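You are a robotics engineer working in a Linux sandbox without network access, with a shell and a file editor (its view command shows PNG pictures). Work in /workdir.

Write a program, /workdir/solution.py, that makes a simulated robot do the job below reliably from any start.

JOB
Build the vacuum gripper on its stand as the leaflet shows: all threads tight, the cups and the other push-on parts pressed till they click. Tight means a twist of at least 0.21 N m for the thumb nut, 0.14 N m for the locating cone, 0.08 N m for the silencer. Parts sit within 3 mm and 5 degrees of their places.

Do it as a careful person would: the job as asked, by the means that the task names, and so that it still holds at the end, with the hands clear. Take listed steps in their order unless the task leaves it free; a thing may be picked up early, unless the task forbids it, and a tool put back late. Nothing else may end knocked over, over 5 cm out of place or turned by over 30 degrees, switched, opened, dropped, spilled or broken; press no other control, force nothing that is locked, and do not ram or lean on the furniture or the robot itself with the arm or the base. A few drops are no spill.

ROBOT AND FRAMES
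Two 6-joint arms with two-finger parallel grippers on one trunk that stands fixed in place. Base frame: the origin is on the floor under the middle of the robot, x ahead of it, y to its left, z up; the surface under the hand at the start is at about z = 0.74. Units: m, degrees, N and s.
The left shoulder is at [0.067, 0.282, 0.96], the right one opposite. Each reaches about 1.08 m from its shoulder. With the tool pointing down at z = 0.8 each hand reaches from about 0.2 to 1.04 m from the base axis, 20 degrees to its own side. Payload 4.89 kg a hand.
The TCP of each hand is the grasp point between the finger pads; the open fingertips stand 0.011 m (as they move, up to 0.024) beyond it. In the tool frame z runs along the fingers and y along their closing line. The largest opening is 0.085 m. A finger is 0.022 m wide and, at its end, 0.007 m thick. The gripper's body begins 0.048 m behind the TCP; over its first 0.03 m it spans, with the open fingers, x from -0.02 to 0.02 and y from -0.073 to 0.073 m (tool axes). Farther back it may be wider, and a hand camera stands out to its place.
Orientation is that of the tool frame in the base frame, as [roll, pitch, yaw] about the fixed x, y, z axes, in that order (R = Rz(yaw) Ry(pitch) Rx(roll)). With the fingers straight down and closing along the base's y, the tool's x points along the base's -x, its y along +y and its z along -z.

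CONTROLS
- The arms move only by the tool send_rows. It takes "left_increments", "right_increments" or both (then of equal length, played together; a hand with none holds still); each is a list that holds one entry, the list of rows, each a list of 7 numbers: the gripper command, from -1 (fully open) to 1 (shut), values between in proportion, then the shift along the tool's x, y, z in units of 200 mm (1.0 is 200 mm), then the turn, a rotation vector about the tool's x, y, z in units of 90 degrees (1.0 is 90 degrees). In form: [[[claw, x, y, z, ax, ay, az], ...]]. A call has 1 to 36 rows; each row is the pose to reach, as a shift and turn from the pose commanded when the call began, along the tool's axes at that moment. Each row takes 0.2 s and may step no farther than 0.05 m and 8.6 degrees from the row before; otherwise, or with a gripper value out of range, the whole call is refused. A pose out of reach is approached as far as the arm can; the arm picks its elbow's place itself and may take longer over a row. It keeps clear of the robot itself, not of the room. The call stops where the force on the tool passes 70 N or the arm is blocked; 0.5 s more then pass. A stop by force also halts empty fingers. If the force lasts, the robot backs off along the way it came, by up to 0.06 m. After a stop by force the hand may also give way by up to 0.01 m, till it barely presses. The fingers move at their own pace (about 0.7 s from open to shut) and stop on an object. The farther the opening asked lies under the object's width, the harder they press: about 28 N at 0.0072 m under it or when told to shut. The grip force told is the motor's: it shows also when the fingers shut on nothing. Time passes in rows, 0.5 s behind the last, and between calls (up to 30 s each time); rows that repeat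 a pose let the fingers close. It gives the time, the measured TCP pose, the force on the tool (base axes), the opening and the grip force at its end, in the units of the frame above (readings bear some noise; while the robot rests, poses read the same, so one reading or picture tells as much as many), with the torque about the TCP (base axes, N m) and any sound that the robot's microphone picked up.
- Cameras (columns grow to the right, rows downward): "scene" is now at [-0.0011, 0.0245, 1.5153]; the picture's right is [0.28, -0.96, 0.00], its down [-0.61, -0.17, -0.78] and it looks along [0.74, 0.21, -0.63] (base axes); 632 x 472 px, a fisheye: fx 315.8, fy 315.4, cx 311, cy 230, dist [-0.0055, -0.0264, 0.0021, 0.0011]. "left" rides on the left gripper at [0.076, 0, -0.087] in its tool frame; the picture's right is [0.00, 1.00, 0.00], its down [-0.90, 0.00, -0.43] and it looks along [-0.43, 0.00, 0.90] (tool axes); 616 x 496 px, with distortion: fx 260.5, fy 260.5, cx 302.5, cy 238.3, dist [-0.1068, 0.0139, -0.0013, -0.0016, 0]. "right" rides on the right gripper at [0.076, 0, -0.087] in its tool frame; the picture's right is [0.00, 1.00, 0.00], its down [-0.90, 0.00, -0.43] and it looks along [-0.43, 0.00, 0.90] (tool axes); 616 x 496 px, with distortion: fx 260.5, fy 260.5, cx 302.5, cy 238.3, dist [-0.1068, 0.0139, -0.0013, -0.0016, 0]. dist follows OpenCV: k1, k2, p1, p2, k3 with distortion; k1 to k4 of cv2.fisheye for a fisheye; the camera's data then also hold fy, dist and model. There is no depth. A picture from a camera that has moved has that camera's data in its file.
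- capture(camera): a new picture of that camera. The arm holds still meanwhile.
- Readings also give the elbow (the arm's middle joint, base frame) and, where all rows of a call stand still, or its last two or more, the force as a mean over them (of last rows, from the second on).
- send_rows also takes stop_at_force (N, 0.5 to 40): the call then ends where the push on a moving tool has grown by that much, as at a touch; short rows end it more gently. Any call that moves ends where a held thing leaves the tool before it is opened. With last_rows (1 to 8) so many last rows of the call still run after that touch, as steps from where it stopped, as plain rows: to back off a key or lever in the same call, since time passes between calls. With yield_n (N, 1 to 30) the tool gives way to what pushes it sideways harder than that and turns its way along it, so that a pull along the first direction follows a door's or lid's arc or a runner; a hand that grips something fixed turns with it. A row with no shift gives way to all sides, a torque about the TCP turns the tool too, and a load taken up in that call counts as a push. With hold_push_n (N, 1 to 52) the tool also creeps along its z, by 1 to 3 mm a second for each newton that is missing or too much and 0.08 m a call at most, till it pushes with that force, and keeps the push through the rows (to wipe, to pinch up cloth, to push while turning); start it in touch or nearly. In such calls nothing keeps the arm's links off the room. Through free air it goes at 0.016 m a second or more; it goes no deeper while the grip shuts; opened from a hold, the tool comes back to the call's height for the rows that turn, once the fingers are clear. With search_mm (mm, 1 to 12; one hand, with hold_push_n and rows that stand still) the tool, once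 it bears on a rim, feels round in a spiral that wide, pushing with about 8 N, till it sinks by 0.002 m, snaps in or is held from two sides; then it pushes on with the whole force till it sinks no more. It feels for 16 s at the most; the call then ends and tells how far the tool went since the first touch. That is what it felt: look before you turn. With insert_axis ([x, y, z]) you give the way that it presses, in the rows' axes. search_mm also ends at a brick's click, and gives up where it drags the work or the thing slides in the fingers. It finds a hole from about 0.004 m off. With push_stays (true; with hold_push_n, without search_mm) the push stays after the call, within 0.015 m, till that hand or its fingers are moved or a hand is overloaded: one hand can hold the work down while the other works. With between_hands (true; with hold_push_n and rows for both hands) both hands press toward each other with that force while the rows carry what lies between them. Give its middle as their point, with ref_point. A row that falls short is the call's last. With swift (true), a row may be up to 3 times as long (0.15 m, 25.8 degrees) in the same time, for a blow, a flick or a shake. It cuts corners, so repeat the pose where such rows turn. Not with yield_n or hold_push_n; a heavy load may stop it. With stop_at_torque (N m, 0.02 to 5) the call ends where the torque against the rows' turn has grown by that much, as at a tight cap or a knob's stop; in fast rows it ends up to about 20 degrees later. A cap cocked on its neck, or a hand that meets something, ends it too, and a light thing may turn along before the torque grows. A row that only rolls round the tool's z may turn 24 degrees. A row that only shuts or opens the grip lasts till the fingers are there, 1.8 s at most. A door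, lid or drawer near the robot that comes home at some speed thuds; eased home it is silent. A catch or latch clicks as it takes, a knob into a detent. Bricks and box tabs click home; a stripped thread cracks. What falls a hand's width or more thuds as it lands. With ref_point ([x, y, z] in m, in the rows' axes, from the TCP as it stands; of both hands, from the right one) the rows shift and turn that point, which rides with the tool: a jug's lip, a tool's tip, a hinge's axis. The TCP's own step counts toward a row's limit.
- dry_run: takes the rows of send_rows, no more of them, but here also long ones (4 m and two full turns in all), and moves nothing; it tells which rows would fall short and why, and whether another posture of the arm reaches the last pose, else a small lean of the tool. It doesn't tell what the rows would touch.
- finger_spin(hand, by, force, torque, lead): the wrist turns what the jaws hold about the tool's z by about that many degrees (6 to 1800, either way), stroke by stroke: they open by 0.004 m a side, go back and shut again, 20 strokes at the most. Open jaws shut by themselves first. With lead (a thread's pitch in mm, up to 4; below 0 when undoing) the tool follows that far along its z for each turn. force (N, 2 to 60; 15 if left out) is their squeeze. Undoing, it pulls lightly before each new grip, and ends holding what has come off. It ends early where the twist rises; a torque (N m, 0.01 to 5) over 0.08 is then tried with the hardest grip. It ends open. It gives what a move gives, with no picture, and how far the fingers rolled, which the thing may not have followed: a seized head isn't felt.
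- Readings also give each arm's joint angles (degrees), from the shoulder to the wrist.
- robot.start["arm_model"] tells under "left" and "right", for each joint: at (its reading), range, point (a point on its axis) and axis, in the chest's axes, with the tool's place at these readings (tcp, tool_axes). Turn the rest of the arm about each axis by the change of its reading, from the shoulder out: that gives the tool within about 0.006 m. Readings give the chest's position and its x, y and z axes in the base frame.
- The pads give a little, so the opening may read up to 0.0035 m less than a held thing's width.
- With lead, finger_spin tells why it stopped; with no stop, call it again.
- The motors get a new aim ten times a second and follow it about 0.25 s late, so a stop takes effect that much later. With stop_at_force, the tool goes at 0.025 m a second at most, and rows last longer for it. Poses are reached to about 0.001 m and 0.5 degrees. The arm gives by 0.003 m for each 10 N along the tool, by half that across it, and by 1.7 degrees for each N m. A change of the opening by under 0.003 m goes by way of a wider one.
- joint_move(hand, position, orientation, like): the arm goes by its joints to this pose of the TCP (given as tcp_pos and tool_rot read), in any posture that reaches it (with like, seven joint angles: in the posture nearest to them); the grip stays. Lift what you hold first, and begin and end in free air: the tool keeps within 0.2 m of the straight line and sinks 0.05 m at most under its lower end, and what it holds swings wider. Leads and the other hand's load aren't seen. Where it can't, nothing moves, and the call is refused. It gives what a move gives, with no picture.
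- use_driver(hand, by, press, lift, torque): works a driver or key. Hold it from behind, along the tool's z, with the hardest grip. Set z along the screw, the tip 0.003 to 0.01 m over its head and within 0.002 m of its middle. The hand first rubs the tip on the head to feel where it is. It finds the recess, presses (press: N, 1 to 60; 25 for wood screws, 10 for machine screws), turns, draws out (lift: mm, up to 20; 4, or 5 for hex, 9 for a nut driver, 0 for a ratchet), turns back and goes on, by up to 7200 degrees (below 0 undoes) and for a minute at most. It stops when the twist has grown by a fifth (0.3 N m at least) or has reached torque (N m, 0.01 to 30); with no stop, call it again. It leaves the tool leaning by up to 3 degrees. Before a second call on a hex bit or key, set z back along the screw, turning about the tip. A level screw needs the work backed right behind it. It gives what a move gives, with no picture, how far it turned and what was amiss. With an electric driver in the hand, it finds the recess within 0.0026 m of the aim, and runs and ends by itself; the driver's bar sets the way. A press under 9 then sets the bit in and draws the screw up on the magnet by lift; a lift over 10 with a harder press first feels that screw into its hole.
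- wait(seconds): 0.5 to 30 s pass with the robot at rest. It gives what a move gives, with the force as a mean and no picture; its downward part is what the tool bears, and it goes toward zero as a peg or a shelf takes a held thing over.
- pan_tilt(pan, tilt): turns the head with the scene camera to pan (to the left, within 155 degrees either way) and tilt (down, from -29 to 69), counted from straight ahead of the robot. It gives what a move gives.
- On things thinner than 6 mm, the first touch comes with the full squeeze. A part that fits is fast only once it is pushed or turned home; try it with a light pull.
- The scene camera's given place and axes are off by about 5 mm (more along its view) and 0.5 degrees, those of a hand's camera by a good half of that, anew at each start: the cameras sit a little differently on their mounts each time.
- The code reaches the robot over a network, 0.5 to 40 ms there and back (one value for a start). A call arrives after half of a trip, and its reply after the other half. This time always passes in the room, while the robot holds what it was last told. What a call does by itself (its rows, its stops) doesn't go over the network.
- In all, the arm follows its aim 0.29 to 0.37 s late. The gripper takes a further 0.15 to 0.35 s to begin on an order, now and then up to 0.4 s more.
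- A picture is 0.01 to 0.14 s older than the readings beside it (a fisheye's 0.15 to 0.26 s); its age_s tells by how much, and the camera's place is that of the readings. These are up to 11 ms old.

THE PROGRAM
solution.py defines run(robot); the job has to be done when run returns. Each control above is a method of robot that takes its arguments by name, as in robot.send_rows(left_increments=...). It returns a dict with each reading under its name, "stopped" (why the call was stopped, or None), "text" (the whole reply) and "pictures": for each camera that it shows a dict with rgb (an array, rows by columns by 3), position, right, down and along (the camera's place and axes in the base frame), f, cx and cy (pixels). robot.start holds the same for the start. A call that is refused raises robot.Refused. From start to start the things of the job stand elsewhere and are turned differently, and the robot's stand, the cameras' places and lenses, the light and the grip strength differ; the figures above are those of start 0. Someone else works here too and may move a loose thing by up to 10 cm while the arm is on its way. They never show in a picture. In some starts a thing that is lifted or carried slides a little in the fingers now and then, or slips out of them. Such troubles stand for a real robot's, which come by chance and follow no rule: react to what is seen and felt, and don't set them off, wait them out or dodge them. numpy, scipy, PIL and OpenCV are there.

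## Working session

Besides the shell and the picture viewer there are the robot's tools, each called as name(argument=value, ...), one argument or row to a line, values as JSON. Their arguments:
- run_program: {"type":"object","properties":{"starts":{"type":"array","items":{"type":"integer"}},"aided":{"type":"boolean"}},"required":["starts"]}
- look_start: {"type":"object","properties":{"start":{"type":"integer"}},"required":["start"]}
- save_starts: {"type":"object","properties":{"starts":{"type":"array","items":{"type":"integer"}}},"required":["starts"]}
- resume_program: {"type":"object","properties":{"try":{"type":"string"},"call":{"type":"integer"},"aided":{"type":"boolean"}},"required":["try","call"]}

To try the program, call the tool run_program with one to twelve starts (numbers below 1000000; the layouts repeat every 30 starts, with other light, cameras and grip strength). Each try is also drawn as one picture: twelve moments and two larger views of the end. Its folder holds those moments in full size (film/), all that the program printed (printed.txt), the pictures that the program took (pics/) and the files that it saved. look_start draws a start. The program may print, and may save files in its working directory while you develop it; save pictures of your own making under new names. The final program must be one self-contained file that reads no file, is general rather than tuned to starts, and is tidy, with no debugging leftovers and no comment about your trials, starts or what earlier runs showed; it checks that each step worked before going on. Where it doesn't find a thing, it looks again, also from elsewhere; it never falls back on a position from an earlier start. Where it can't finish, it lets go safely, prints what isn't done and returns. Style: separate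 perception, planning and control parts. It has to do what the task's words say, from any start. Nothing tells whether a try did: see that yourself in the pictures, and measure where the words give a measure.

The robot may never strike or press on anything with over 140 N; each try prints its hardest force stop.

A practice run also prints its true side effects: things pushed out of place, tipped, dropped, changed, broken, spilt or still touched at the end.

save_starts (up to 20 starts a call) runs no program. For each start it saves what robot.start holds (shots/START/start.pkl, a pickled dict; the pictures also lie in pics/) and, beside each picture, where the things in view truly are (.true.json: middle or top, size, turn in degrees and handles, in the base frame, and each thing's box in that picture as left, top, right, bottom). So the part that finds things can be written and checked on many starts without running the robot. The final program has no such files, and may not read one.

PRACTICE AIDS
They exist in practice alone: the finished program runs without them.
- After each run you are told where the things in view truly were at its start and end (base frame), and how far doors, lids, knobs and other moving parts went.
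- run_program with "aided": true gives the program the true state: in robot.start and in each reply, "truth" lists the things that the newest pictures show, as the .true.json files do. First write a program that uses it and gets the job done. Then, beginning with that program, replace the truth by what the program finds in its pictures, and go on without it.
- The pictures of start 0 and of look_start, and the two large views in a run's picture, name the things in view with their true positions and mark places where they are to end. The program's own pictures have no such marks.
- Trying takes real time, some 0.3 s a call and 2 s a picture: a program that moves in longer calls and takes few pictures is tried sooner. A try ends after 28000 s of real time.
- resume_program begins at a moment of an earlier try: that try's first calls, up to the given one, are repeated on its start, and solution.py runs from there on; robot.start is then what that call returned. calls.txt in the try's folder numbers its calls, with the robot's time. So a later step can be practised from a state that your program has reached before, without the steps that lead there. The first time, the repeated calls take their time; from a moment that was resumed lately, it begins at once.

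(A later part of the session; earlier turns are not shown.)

```bash
cd /workdir; mkdir -p src; cat > src/base0.py <<'EOF'
import numpy as np, cv2, math, pickle
from scipy.spatial.transform import Rotation as Rot, Slerp

class Cam:
    def __init__(self, d):
        self.d = d
        self.rgb = d.get('rgb')
        self.p = np.array(d['position'], float)
        R = np.array([d['right'], d['down'], d['along']], float).T
        u, _, vt = np.linalg.svd(R)
        self.R = u @ vt
        self.K = np.array([[d['f'], 0, d['cx']], [0, d.get('fy', d['f']), d['cy']], [0, 0, 1.]])
        self.dist = np.array(d['dist'], float)
        self.fish = d['model'] == 'fisheye'
    def project(self, P):
        P = np.asarray(P, float)
        Q = (P.reshape(-1, 3) - self.p) @ self.R
        x, y = Q[:, 0] / Q[:, 2], Q[:, 1] / Q[:, 2]
        r2 = x * x + y * y
        if self.fish:
            r = np.sqrt(r2) + 1e-12; t = np.arctan(r); k = self.dist
            s = t * (1 + k[0] * t**2 + k[1] * t**4 + k[2] * t**6 + k[3] * t**8) / r
            xd, yd = x * s, y * s
        else:
            k1, k2, p1, p2, k3 = self.dist
            s = 1 + k1 * r2 + k2 * r2**2 + k3 * r2**3
            xd = x * s + 2 * p1 * x * y + p2 * (r2 + 2 * x * x)
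            yd = y * s + p1 * (r2 + 2 * y * y) + 2 * p2 * x * y
        return np.stack([self.K[0, 0] * xd + self.K[0, 2], self.K[1, 1] * yd + self.K[1, 2]], -1).reshape(P.shape[:-1] + (2,))
    def rays(self, uv):
        uv = np.asarray(uv, float).reshape(-1, 1, 2)
        if self.fish:
            n = cv2.fisheye.undistortPoints(uv, self.K, self.dist)
        else:
            n = cv2.undistortPointsIter(uv, self.K, self.dist, None, None, (3, 50, 1e-9))
        n = np.c_[n.reshape(-1, 2), np.ones(len(uv))]
        n /= np.linalg.norm(n, axis=1, keepdims=True)
        return n @ self.R.T
    def on_plane(self, uv, z):
        r = self.rays(uv)
        return self.p + r * ((z - self.p[2]) / r[:, 2:3])

def rpy(a): return Rot.from_euler('xyz', a, degrees=True).as_matrix()
def Rz(a): return Rot.from_euler('z', a, degrees=True).as_matrix()
def Ry(a): return Rot.from_euler('y', a, degrees=True).as_matrix()
def Rx(a): return Rot.from_euler('x', a, degrees=True).as_matrix()
DOWN = np.diag([-1., 1, -1])
def down(yaw=0): return Rz(yaw) @ DOWN
CAM_P = np.array([0.076, 0, -0.087])
CAM_R = np.array([[0, 1, 0], [-0.903, 0, -0.43], [-0.43, 0, 0.903]]).T

class Arm:
    def __init__(self, robot, side):
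        self.robot, self.side = robot, side
        self.claw = -1.0
        self.take(robot.start)
    def take(self, r):
        self.r = r
        s = self.side
        self.p = np.array(r[s + '_tcp_pos']); self.R = rpy(r[s + '_tool_rot'])
        self.f = np.array(r[s + '_ft_force']); self.m = np.array(r[s + '_moment']); self.gap = r[s + '_finger_gap']
        return r
    def rows(self, p, R, step=0.04, turn=8.0, claw=None):
        claw = self.claw if claw is None else claw
        dp = self.R.T @ (np.asarray(p) - self.p)
        rv = Rot.from_matrix(self.R.T @ R).as_rotvec(degrees=True)
        n = max(1, int(np.ceil(max(np.linalg.norm(dp) / step, np.linalg.norm(rv) / turn))))
        return [[claw, *(dp * (i + 1) / n / 0.2), *(rv * (i + 1) / n / 90)] for i in range(n)]
    def send(self, rows, **kw):
        rows = [[float(v) for v in r] for r in rows]
        return self.take(self.robot.send_rows(**{self.side + '_increments': [rows]}, **kw))
    def goto(self, p, R=None, step=0.04, turn=8.0, **kw):
        R = self.R if R is None else R
        while True:
            rows = self.rows(p, R, step, turn)
            r = self.send(rows[:36], **kw)
            if len(rows) <= 36 or r['stopped']: return r
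    def look(self, eye, target, up=None, yaw=None):
        eye, target = np.asarray(eye, float), np.asarray(target, float)
        z = target - eye; z /= np.linalg.norm(z)
        x = Rz(yaw or 0) @ np.array([0, 1., 0]); x -= z * (x @ z); x /= np.linalg.norm(x)
        Rc = np.array([x, np.cross(z, x), z]).T
        R = Rot.from_matrix(Rc @ CAM_R.T).as_matrix()
        return eye - R @ CAM_P, R
EOF
python3 -c "
import sys; sys.path.insert(0,'src')
from base0 import *
s=pickle.load(open('shots/0/start.pkl','rb'))
c=Cam(s['pictures']['scene'])
print(c.on_plane([[326,208],[423,224]],0.74))
print(c.on_plane([[336,139],[434,154]],1.0))
print(c.on_plane([[336,139],[434,154]],0.95))
print(c.on_plane([[371,243]],0.79))
print(c.on_plane([[183,261],[537,328],[250,176]],0.74))
"

```

```text
[[ 1.07398233  0.26751382  0.74      ]
 [ 1.08063308 -0.14957146  0.74      ]]
[[ 1.21807411  0.26627093  1.        ]
 [ 1.22032888 -0.14803256  1.        ]]
[[ 1.33637162  0.28973017  0.95      ]
 [ 1.33884517 -0.16477355  0.95      ]]
[[0.84324596 0.04881245 0.79      ]]
[[ 0.6104155   0.68894638  0.74      ]
 [ 0.62113789 -0.58877185  0.74      ]
 [ 1.24477324  0.70490495  0.74      ]]
```

```bash
cd /workdir; cat > src/exp1.py <<'EOF'

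def run(robot):
    L, Rr = Arm(robot, 'left'), Arm(robot, 'right')
    o = np.array([1.074, 0.2675, 0.74]); ex = np.array([0.0066, -0.417, 0]); ey = np.array([0.143, 0, 0.26])
    n = np.array([-0.876, 0, 0.482])
    shots = []
    def shot(a, tag):
        r = robot.capture(camera=a.side)
        shots.append((tag, r['pictures'][a.side]))
        return r
    L.goto([0.6, 0.45, 1.1])
    a = Rr
    a.goto([0.7, -0.1, 1.1])
    for v in (0.78, 0.48, 0.2):
        us = (0.1, 0.3, 0.5, 0.7, 0.9)
        if v == 0.48: us = us[::-1]
        for u in us:
            t = o + u * ex + v * ey
            eye = t + 0.145 * n + ey * 0.05
            p, R = a.look(eye, eye - n)
            r = a.goto(p, R)
            print(u, v, r['stopped'], np.round(a.p - p, 4), a.f, list(r.keys()) if u == 0.1 and v == .78 else '')
            r = shot(a, (u, v))
    print(r['text'])
    print(list(r.keys()))
    pickle.dump(shots, open('leaf.pkl', 'wb'))
EOF
cat src/base0.py src/exp1.py > solution.py
```

```text
(no output)
```

run_program(
  starts=[0],
)

```text
start 0: the program ran to its end; ended at 18 s after 32 calls; force stops 0; side effects: none; picture: runs/004_start0/film.png
truly, at the start (base frame, m): gripper beam middle [0.886, 0.223, 0.766], turned 28.0 degrees; cross arm middle [0.819, 0.397, 0.766], turned -89.0 degrees; coil spring middle [0.754, -0.093, 0.752], turned -35.0 degrees; coil spring middle [0.746, 0.023, 0.752], turned 106.0 degrees; cross arm middle [0.88, 0.476, 0.766], turned 101.0 degrees; coil spring middle [0.753, -0.054, 0.752], turned -11.0 degrees; coil spring middle [0.809, -0.096, 0.752], turned 6.0 degrees; thumb nut middle [0.764, -0.37, 0.75], turned -78.0 degrees; locating cone middle [0.825, -0.391, 0.775], turned 2.0 degrees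; bellows cup middle [1.022, -0.104, 0.755], turned 116.0 degrees; bellows cup middle [1.003, -0.225, 0.755], turned -47.0 degrees; thumb nut middle [0.966, -0.047, 0.75], turned -74.0 degrees; locating cone middle [0.908, -0.133, 0.775], turned 163.0 degrees; bellows cup middle [0.645, -0.359, 0.755], turned -123.0 degrees; bellows cup middle [0.704, -0.094, 0.755], turned 91.0 degrees; vacuum ejector middle [0.696, -0.247, 0.759], turned 118.0 degrees
truly, at the end (base frame, m): gripper beam middle [0.886, 0.223, 0.766], turned 28.0 degrees; cross arm middle [0.819, 0.397, 0.766], turned -89.0 degrees; coil spring middle [0.754, -0.093, 0.752], turned -35.0 degrees; coil spring middle [0.746, 0.023, 0.752], turned 106.0 degrees; cross arm middle [0.88, 0.476, 0.766], turned 101.0 degrees; coil spring middle [0.753, -0.054, 0.752], turned -11.0 degrees; coil spring middle [0.809, -0.096, 0.752], turned 6.0 degrees; thumb nut middle [0.764, -0.37, 0.75], turned -78.0 degrees; locating cone middle [0.825, -0.391, 0.775], turned 2.0 degrees; bellows cup middle [1.022, -0.104, 0.755], turned 116.0 degrees; bellows cup middle [1.003, -0.225, 0.755], turned -47.0 degrees; thumb nut middle [0.966, -0.047, 0.75], turned -74.0 degrees; locating cone middle [0.908, -0.133, 0.775], turned 163.0 degrees; bellows cup middle [0.704, -0.094, 0.755], turned 91.0 degrees; vacuum ejector middle [0.696, -0.247, 0.759], turned 118.0 degrees; vacuum filter middle [0.973, -0.398, 0.757], turned 157.0 degrees
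0.1 0.78 None [-0.323  -0.2186  0.0672] [0.3 1.4 0.1] ['stopped', 'text', 'time_s', 'left_tcp_pos', 'left_tool_rot', 'left_ft_force', 'left_moment', 'left_finger_gap', 'left_gripper_force', 'left_joint angles', 'left_elbow', 'right_tcp_pos', 'right_tool_rot', 'right_ft_force', 'right_moment', 'right_finger_gap', 'right_gripper_force', 'right_joint angles', 'right_elbow', 'right hand out of reach, approached as far as the arm can', "right joints allow a turn about the tool's z of", 'chest position', 'chest axes', 'head pan, tilt', 'pictures']
0.3 0.78 None [-0.3215 -0.1345  0.0657] [ 0.6 -0.7  0. ] 
0.5 0.78 None [-0.3192 -0.0509  0.0642] [0.  0.9 0.1] 
0.7 0.78 None [-0.3174  0.0315  0.0631] [0.7 0.3 0.6] 
0.9 0.78 None [-0.311   0.1114  0.0613] [ 0.5  0.3 -0.3] 
0.9 0.48 None [-0.2402  0.0991  0.1206] [-0.4 -0.7  0.2] 
0.7 0.48 None [-0.2319  0.0146  0.1155] [ 0.4 -0.2 -0.3] 
0.5 0.48 None [-0.2278 -0.0682  0.1139] [0.6 0.2 0. ] 
0.3 0.48 None [-0.2239 -0.1497  0.1116] [ 0.5  0.2 -0.3] 
0.1 0.48 None [-0.2208 -0.2313  0.1097] [ 0.5 -0.2  0.2] 
0.1 0.2 None [-0.1782 -0.226   0.1763] [-0.5 -0.6 -0.2] 
0.3 0.2 None [-0.175  -0.1379  0.1691] [ 0.1  0.  -0.1] 
0.5 0.2 None [-0.1689 -0.0521  0.1603] [-0.1 -0.1  0. ] 
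0.7 0.2 None [-0.1576  0.0267  0.1472] [-0.8 -0.5 -0.5] 
0.9 0.2 None [-0.1235  0.083   0.1094] [ 0.6 -0.9  0.5] 
taken
['stopped', 'text', 'taken', 'pictures']
```

```bash
cd /workdir; ls -R runs/004_start0 | head -80; cat runs/004_start0/calls.txt | head -20
```

```text
runs/004_start0:
calls.txt
film
film.png
leaf.pkl
pics
printed.txt
solution.py

runs/004_start0/film:
00_0s.png
01_0s.png
02_5s.png
03_5s.png
04_5s.png
05_11s.png
06_11s.png
07_16s.png
08_16s.png
09_16s.png
10_18s.png
11_18s.png

runs/004_start0/pics:
000_left.json
000_left.png
000_right.json
000_right.png
000_scene.json
000_scene.png
005_right.json
005_right.png
007_right.json
007_right.png
009_right.json
009_right.png
011_right.json
011_right.png
013_right.json
013_right.png
015_right.json
015_right.png
018_right.json
018_right.png
020_right.json
020_right.png
022_right.json
022_right.png
024_right.json
024_right.png
026_right.json
026_right.png
028_right.json
028_right.png
031_right.json
031_right.png
033_right.json
033_right.png
035_right.json
035_right.png
1 1.5 s send_rows
2 3.2 s send_rows
3 5.1 s send_rows
4 5.1 s capture
5 6.0 s send_rows
6 6.1 s capture
7 7.0 s send_rows
8 7.0 s capture
9 7.9 s send_rows
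10 7.9 s capture
11 8.8 s send_rows
12 8.8 s capture
13 10.0 s send_rows
14 10.0 s capture
15 10.9 s send_rows
16 10.9 s capture
17 11.8 s send_rows
18 11.8 s capture
19 12.7 s send_rows
20 12.8 s capture
```

View /workdir/runs/004_start0/film.png

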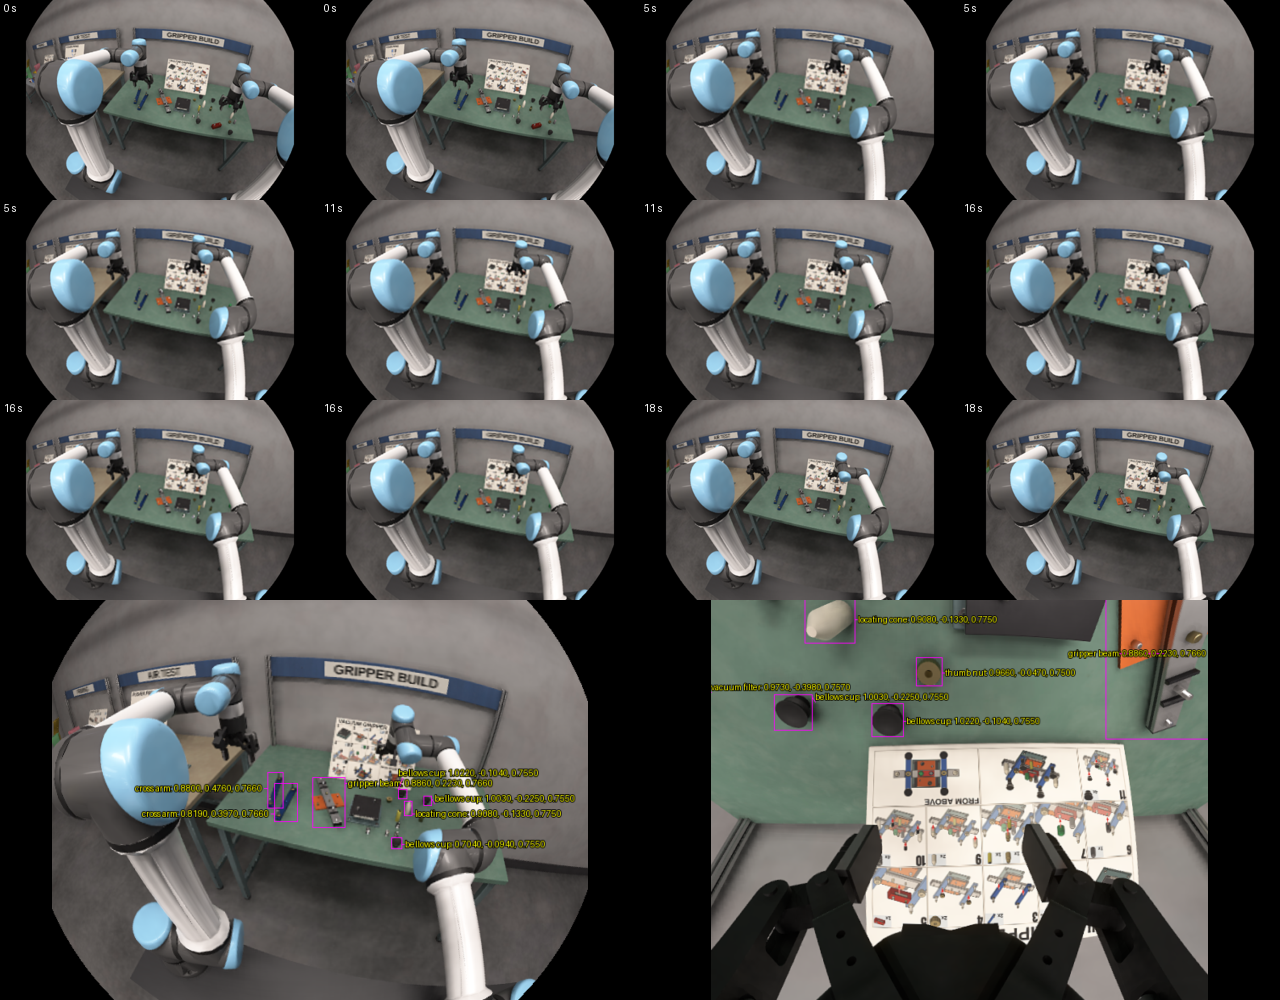

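```bash
cd /workdir; cat >> src/base0.py <<'EOF'

class Kin:
    def __init__(self, start, side):
        m = start['arm_model'][side]
        self.idx = [i for i in range(7) if np.linalg.norm(m['axis'][i]) > 0.5]
        self.q0 = np.array(m['at'])[self.idx]
        self.rng = np.array(m['range'])[self.idx]
        A = np.array(start['chest axes']).T; c = np.array(start['chest position'])
        self.pt = np.array(m['point'])[self.idx] @ A.T + c
        ax = np.array(m['axis'])[self.idx] @ A.T
        self.ax = ax / np.linalg.norm(ax, axis=1, keepdims=True)
        self.tcp = A @ np.array(m['tcp']) + c
        self.R0 = Rot.from_matrix(A @ np.array(m['tool_axes']).T).as_matrix()
    def fk(self, q):
        R, t = np.eye(3), np.zeros(3)
        pts, axs = [], []
        for p, a, d in zip(self.pt, self.ax, np.radians(q - self.q0)):
            pts.append(R @ p + t); axs.append(R @ a)
            Q = cv2.Rodrigues(a * d)[0]
            t = t + R @ (p - Q @ p); R = R @ Q
        return R @ self.tcp + t, R @ self.R0, np.array(pts), np.array(axs)
    def ik(self, p, R, q=None):
        q = (self.q0 if q is None else q).copy()
        for _ in range(60):
            pc, Rc, pts, axs = self.fk(q)
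            e = np.r_[p - pc, 0.3 * cv2.Rodrigues(R @ Rc.T)[0].ravel()]
            if np.linalg.norm(e) < 1e-4: return q, True
            J = np.r_[np.cross(axs, pc - pts).T, 0.3 * axs.T]
            dq = np.degrees(J.T @ np.linalg.solve(J @ J.T + 1e-4 * np.eye(6), e))
            q = np.clip(q + dq * min(1, 20 / np.abs(dq).max()), self.rng[:, 0], self.rng[:, 1])
        return q, False
EOF
cat > t1.py <<'EOF'
import sys; sys.path.insert(0,'src')
from base0 import *
for s in range(30):
    st=pickle.load(open(f'shots/{s}/start.pkl','rb'))
    c=Cam(st['pictures']['scene'])
    im=c.rgb.astype(float)
    # bird view
    xs=np.arange(1.5,0.4,-0.003); ys=np.arange(0.9,-0.9,-0.003)
    P=np.stack(list(np.meshgrid(xs,ys,indexing='ij'))+[np.full((len(xs),len(ys)),0.74)],-1)
    uv=c.project(P).astype(np.float32)
    b=cv2.remap(c.rgb,uv[...,0],uv[...,1],cv2.INTER_LINEAR)
    for x in np.arange(0.5,1.5,0.1): cv2.line(b,(0,int((1.5-x)/.003)),(15,int((1.5-x)/.003)),(255,255,0),1)
    cv2.line(b,(0,int((1.5-1.0)/.003)),(600,int((1.5-1.0)/.003)),(255,255,0),1)
    cv2.line(b,(300,0),(300,400),(255,255,0),1)
    cv2.putText(b,str(s),(20,30),0,1,(255,0,0),2)
    if s==0: ims=[]
    ims.append(b)
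for k in range(2):
    M=np.vstack([np.hstack(ims[k*15+i*3:k*15+i*3+3]) for i in range(5)])
    cv2.imwrite(f'v/bird{k}.png',M[...,::-1])
EOF
python3 t1.py
```

```text
(no output)
```

View /workdir/v/bird0.png

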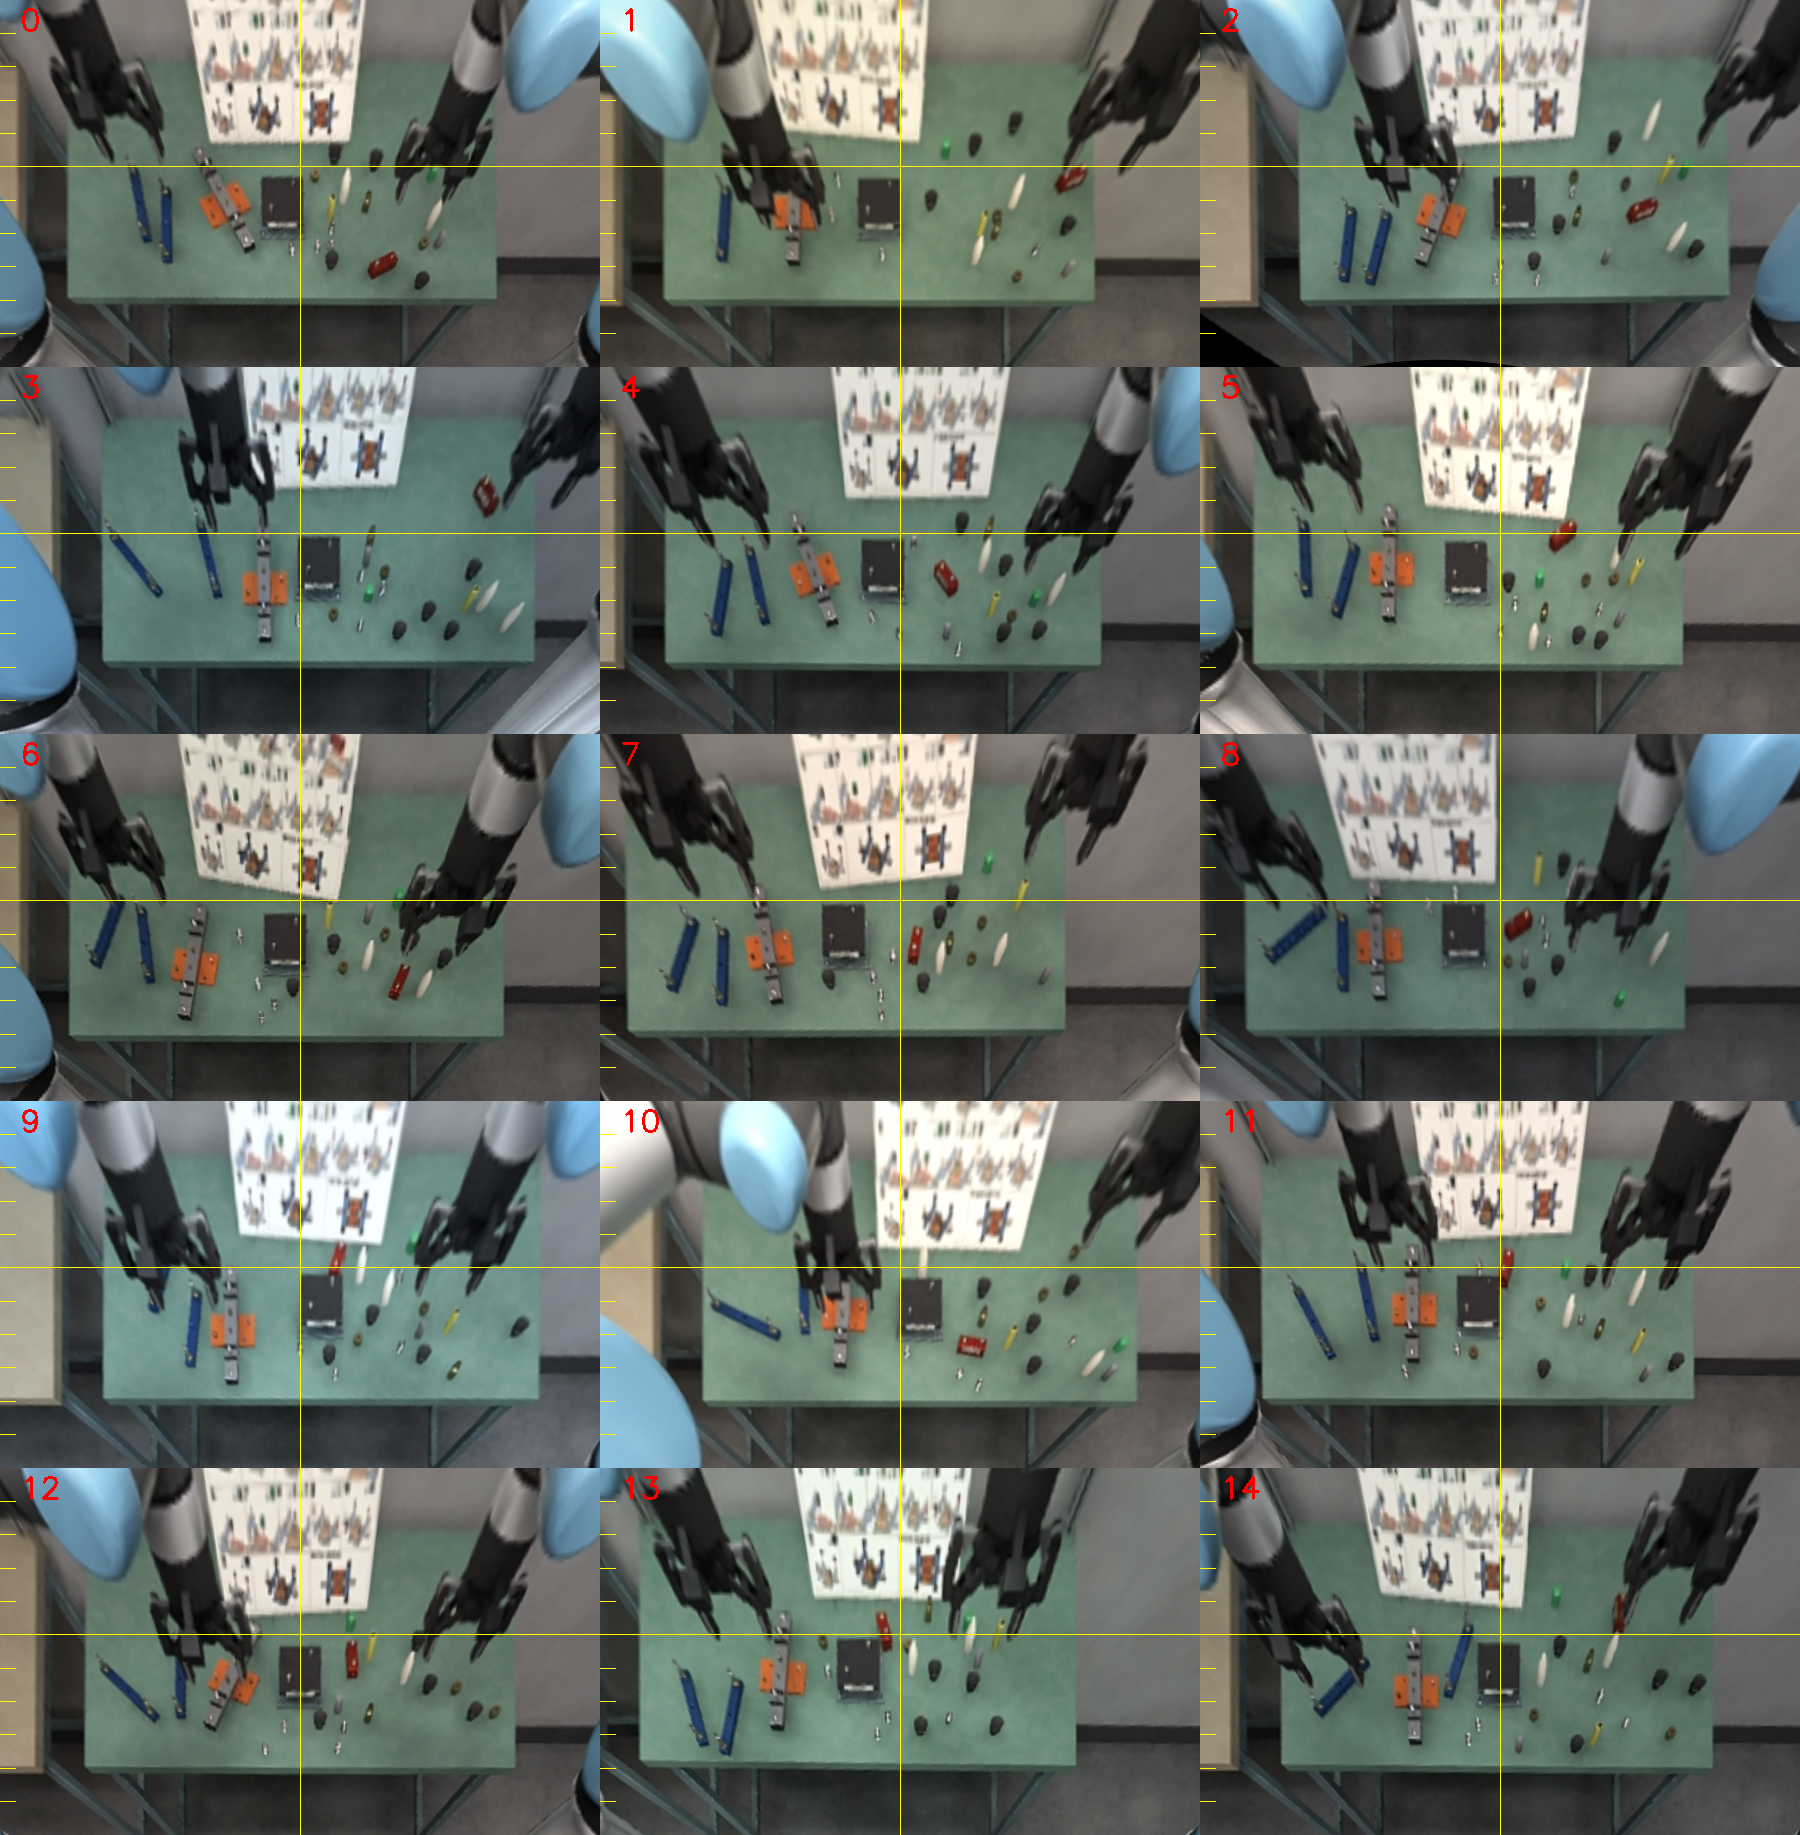

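View /workdir/v/bird1.png

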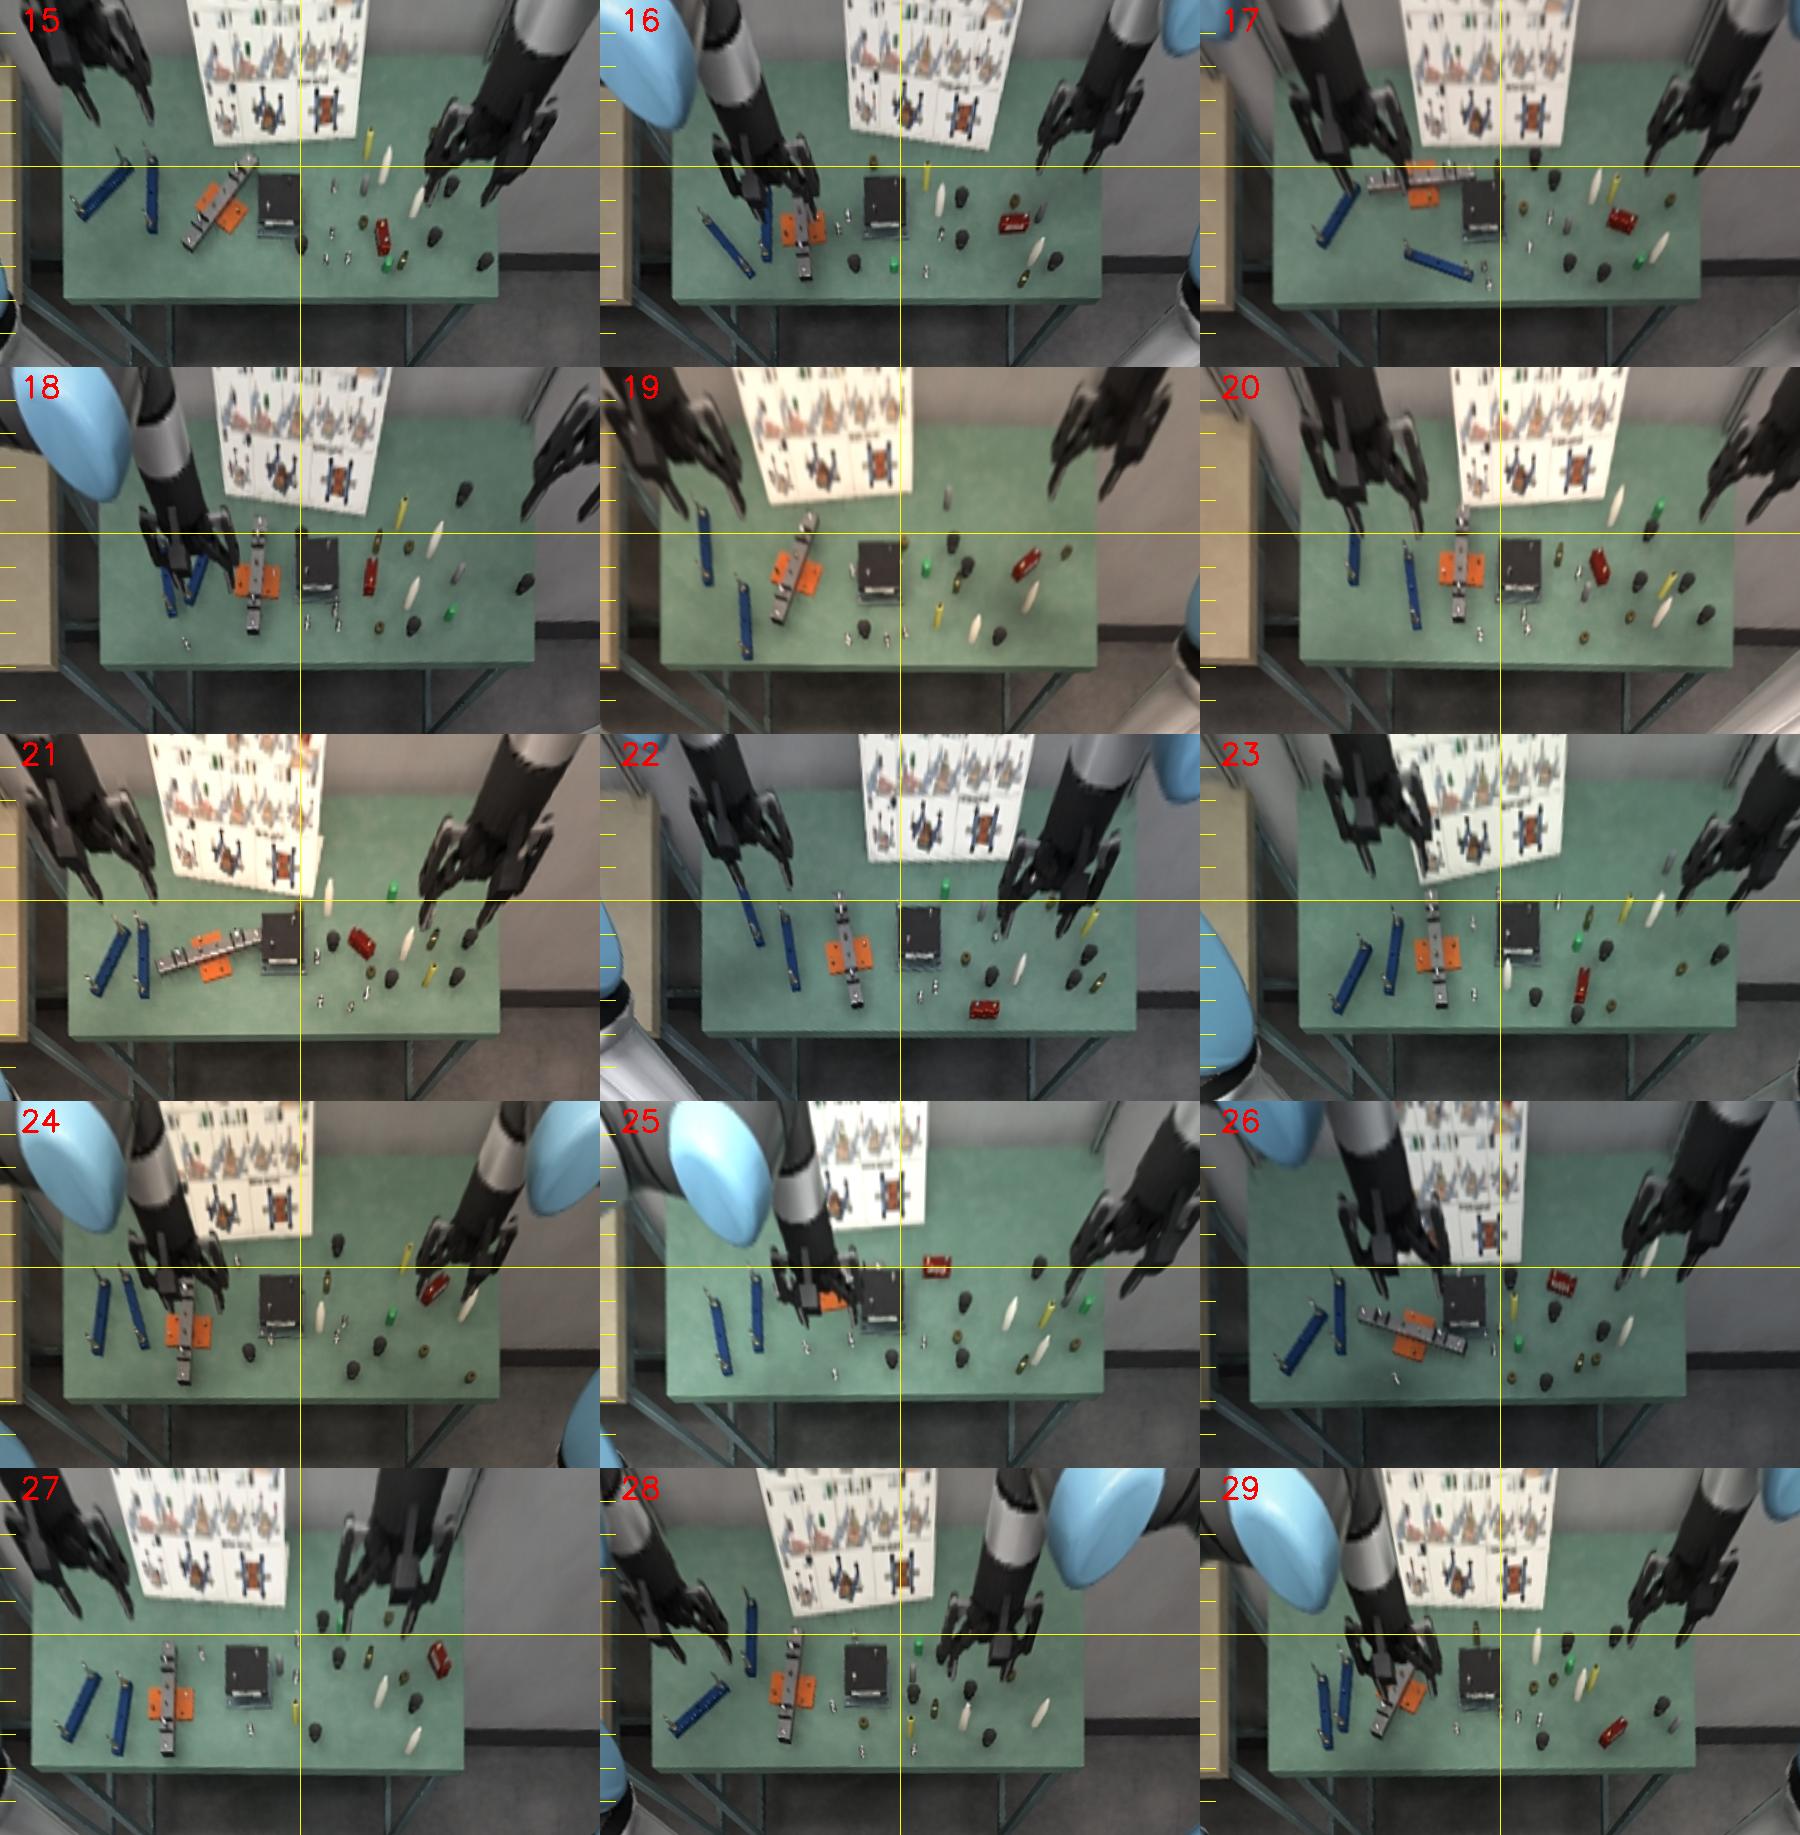

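```bash
cd /workdir; python3 -c "
from PIL import Image
im=Image.open('shots/26/pics/000_scene.png'); im.resize((1264*3//2,944*3//2),Image.LANCZOS).save('v/b.png')
"; cat > t2.py <<'EOF'
import sys; sys.path.insert(0,'src')
from base0 import *
st=pickle.load(open('shots/0/start.pkl','rb'))
for side in ['left','right']:
    k=Kin(st,side)
    for z in (0.76,0.8,0.86,0.92):
      for tilt in (0,10,20,30,45):
        out=[]
        for y in (-0.6,-0.4,-0.2,-0.1,0,0.1,0.2,0.4,0.6):
            best=0;q=None
            for x in np.arange(0.5,1.25,0.01):
                az=np.degrees(np.arctan2(y-k.pt[0][1],x-k.pt[0][0]))
                R=Rz(az)@Ry(-tilt)@Rz(-az)@DOWN
                q2,ok=k.ik(np.array([x,y,z]),R,q)
                if not ok: break
                best=x;q=q2
            out.append(round(float(best),2))
        print(side,z,tilt,out)
EOF
python3 t2.py
```

```text
left 0.76 0 [0.0, 0.0, 0.74, 0.82, 0.88, 0.92, 0.95, 0.98, 0.96]
left 0.76 10 [0.0, 0.57, 0.8, 0.87, 0.93, 0.97, 1.0, 1.02, 1.01]
left 0.76 20 [0.0, 0.63, 0.84, 0.91, 0.97, 1.01, 1.03, 1.06, 1.04]
left 0.76 30 [0.0, 0.68, 0.88, 0.95, 1.0, 1.04, 1.07, 1.09, 1.07]
left 0.76 45 [0.0, 0.73, 0.92, 0.98, 1.03, 1.07, 1.1, 1.12, 1.1]
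left 0.8 0 [0.0, 0.0, 0.74, 0.82, 0.88, 0.92, 0.95, 0.98, 0.96]
left 0.8 10 [0.0, 0.56, 0.79, 0.87, 0.92, 0.97, 0.99, 1.02, 1.0]
left 0.8 20 [0.0, 0.63, 0.84, 0.91, 0.97, 1.01, 1.03, 1.06, 1.04]
left 0.8 30 [0.0, 0.69, 0.88, 0.95, 1.0, 1.04, 1.07, 1.09, 1.07]
left 0.8 45 [0.0, 0.74, 0.92, 0.99, 1.04, 1.07, 1.1, 1.12, 1.11]
left 0.86 0 [0.0, 0.0, 0.73, 0.81, 0.87, 0.91, 0.94, 0.97, 0.95]
left 0.86 10 [0.0, 0.55, 0.79, 0.86, 0.92, 0.96, 0.99, 1.01, 1.0]
left 0.86 20 [0.0, 0.62, 0.84, 0.91, 0.96, 1.0, 1.03, 1.05, 1.04]
left 0.86 30 [0.0, 0.68, 0.88, 0.95, 1.0, 1.04, 1.06, 1.09, 1.07]
left 0.86 45 [0.0, 0.74, 0.93, 0.99, 1.04, 1.08, 1.1, 1.12, 1.11]
left 0.92 0 [0.0, 0.0, 0.71, 0.79, 0.85, 0.9, 0.93, 0.96, 0.94]
left 0.92 10 [0.0, 0.53, 0.77, 0.85, 0.9, 0.95, 0.98, 1.0, 0.99]
left 0.92 20 [0.0, 0.61, 0.83, 0.9, 0.95, 0.99, 1.02, 1.04, 1.03]
left 0.92 30 [0.0, 0.67, 0.87, 0.94, 0.99, 1.03, 1.06, 1.08, 1.07]
left 0.92 45 [0.0, 0.74, 0.92, 0.99, 1.04, 1.07, 1.1, 1.12, 1.11]
right 0.76 0 [0.96, 0.98, 0.95, 0.92, 0.88, 0.82, 0.74, 0.0, 0.0]
right 0.76 10 [1.01, 1.02, 1.0, 0.97, 0.93, 0.87, 0.8, 0.57, 0.0]
right 0.76 20 [1.04, 1.06, 1.03, 1.01, 0.97, 0.91, 0.84, 0.63, 0.0]
right 0.76 30 [1.07, 1.09, 1.07, 1.04, 1.0, 0.95, 0.88, 0.68, 0.0]
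right 0.76 45 [1.1, 1.12, 1.1, 1.07, 1.03, 0.98, 0.92, 0.73, 0.0]
right 0.8 0 [0.96, 0.98, 0.95, 0.92, 0.88, 0.82, 0.74, 0.0, 0.0]
right 0.8 10 [1.0, 1.02, 0.99, 0.97, 0.92, 0.87, 0.79, 0.56, 0.0]
right 0.8 20 [1.04, 1.06, 1.03, 1.01, 0.97, 0.91, 0.84, 0.63, 0.0]
right 0.8 30 [1.07, 1.09, 1.07, 1.04, 1.0, 0.95, 0.88, 0.69, 0.0]
right 0.8 45 [1.11, 1.12, 1.1, 1.07, 1.04, 0.99, 0.92, 0.74, 0.0]
right 0.86 0 [0.95, 0.97, 0.94, 0.91, 0.87, 0.81, 0.73, 0.0, 0.0]
right 0.86 10 [1.0, 1.01, 0.99, 0.96, 0.92, 0.86, 0.79, 0.55, 0.0]
right 0.86 20 [1.04, 1.05, 1.03, 1.0, 0.96, 0.91, 0.84, 0.62, 0.0]
right 0.86 30 [1.07, 1.09, 1.06, 1.04, 1.0, 0.95, 0.88, 0.68, 0.0]
right 0.86 45 [1.11, 1.12, 1.1, 1.08, 1.04, 0.99, 0.93, 0.74, 0.0]
right 0.92 0 [0.94, 0.96, 0.93, 0.9, 0.85, 0.79, 0.71, 0.0, 0.0]
right 0.92 10 [0.99, 1.0, 0.98, 0.95, 0.9, 0.85, 0.77, 0.53, 0.0]
right 0.92 20 [1.03, 1.04, 1.02, 0.99, 0.95, 0.9, 0.83, 0.61, 0.0]
right 0.92 30 [1.07, 1.08, 1.06, 1.03, 0.99, 0.94, 0.87, 0.67, 0.0]
right 0.92 45 [1.11, 1.12, 1.1, 1.07, 1.04, 0.99, 0.92, 0.74, 0.0]
```

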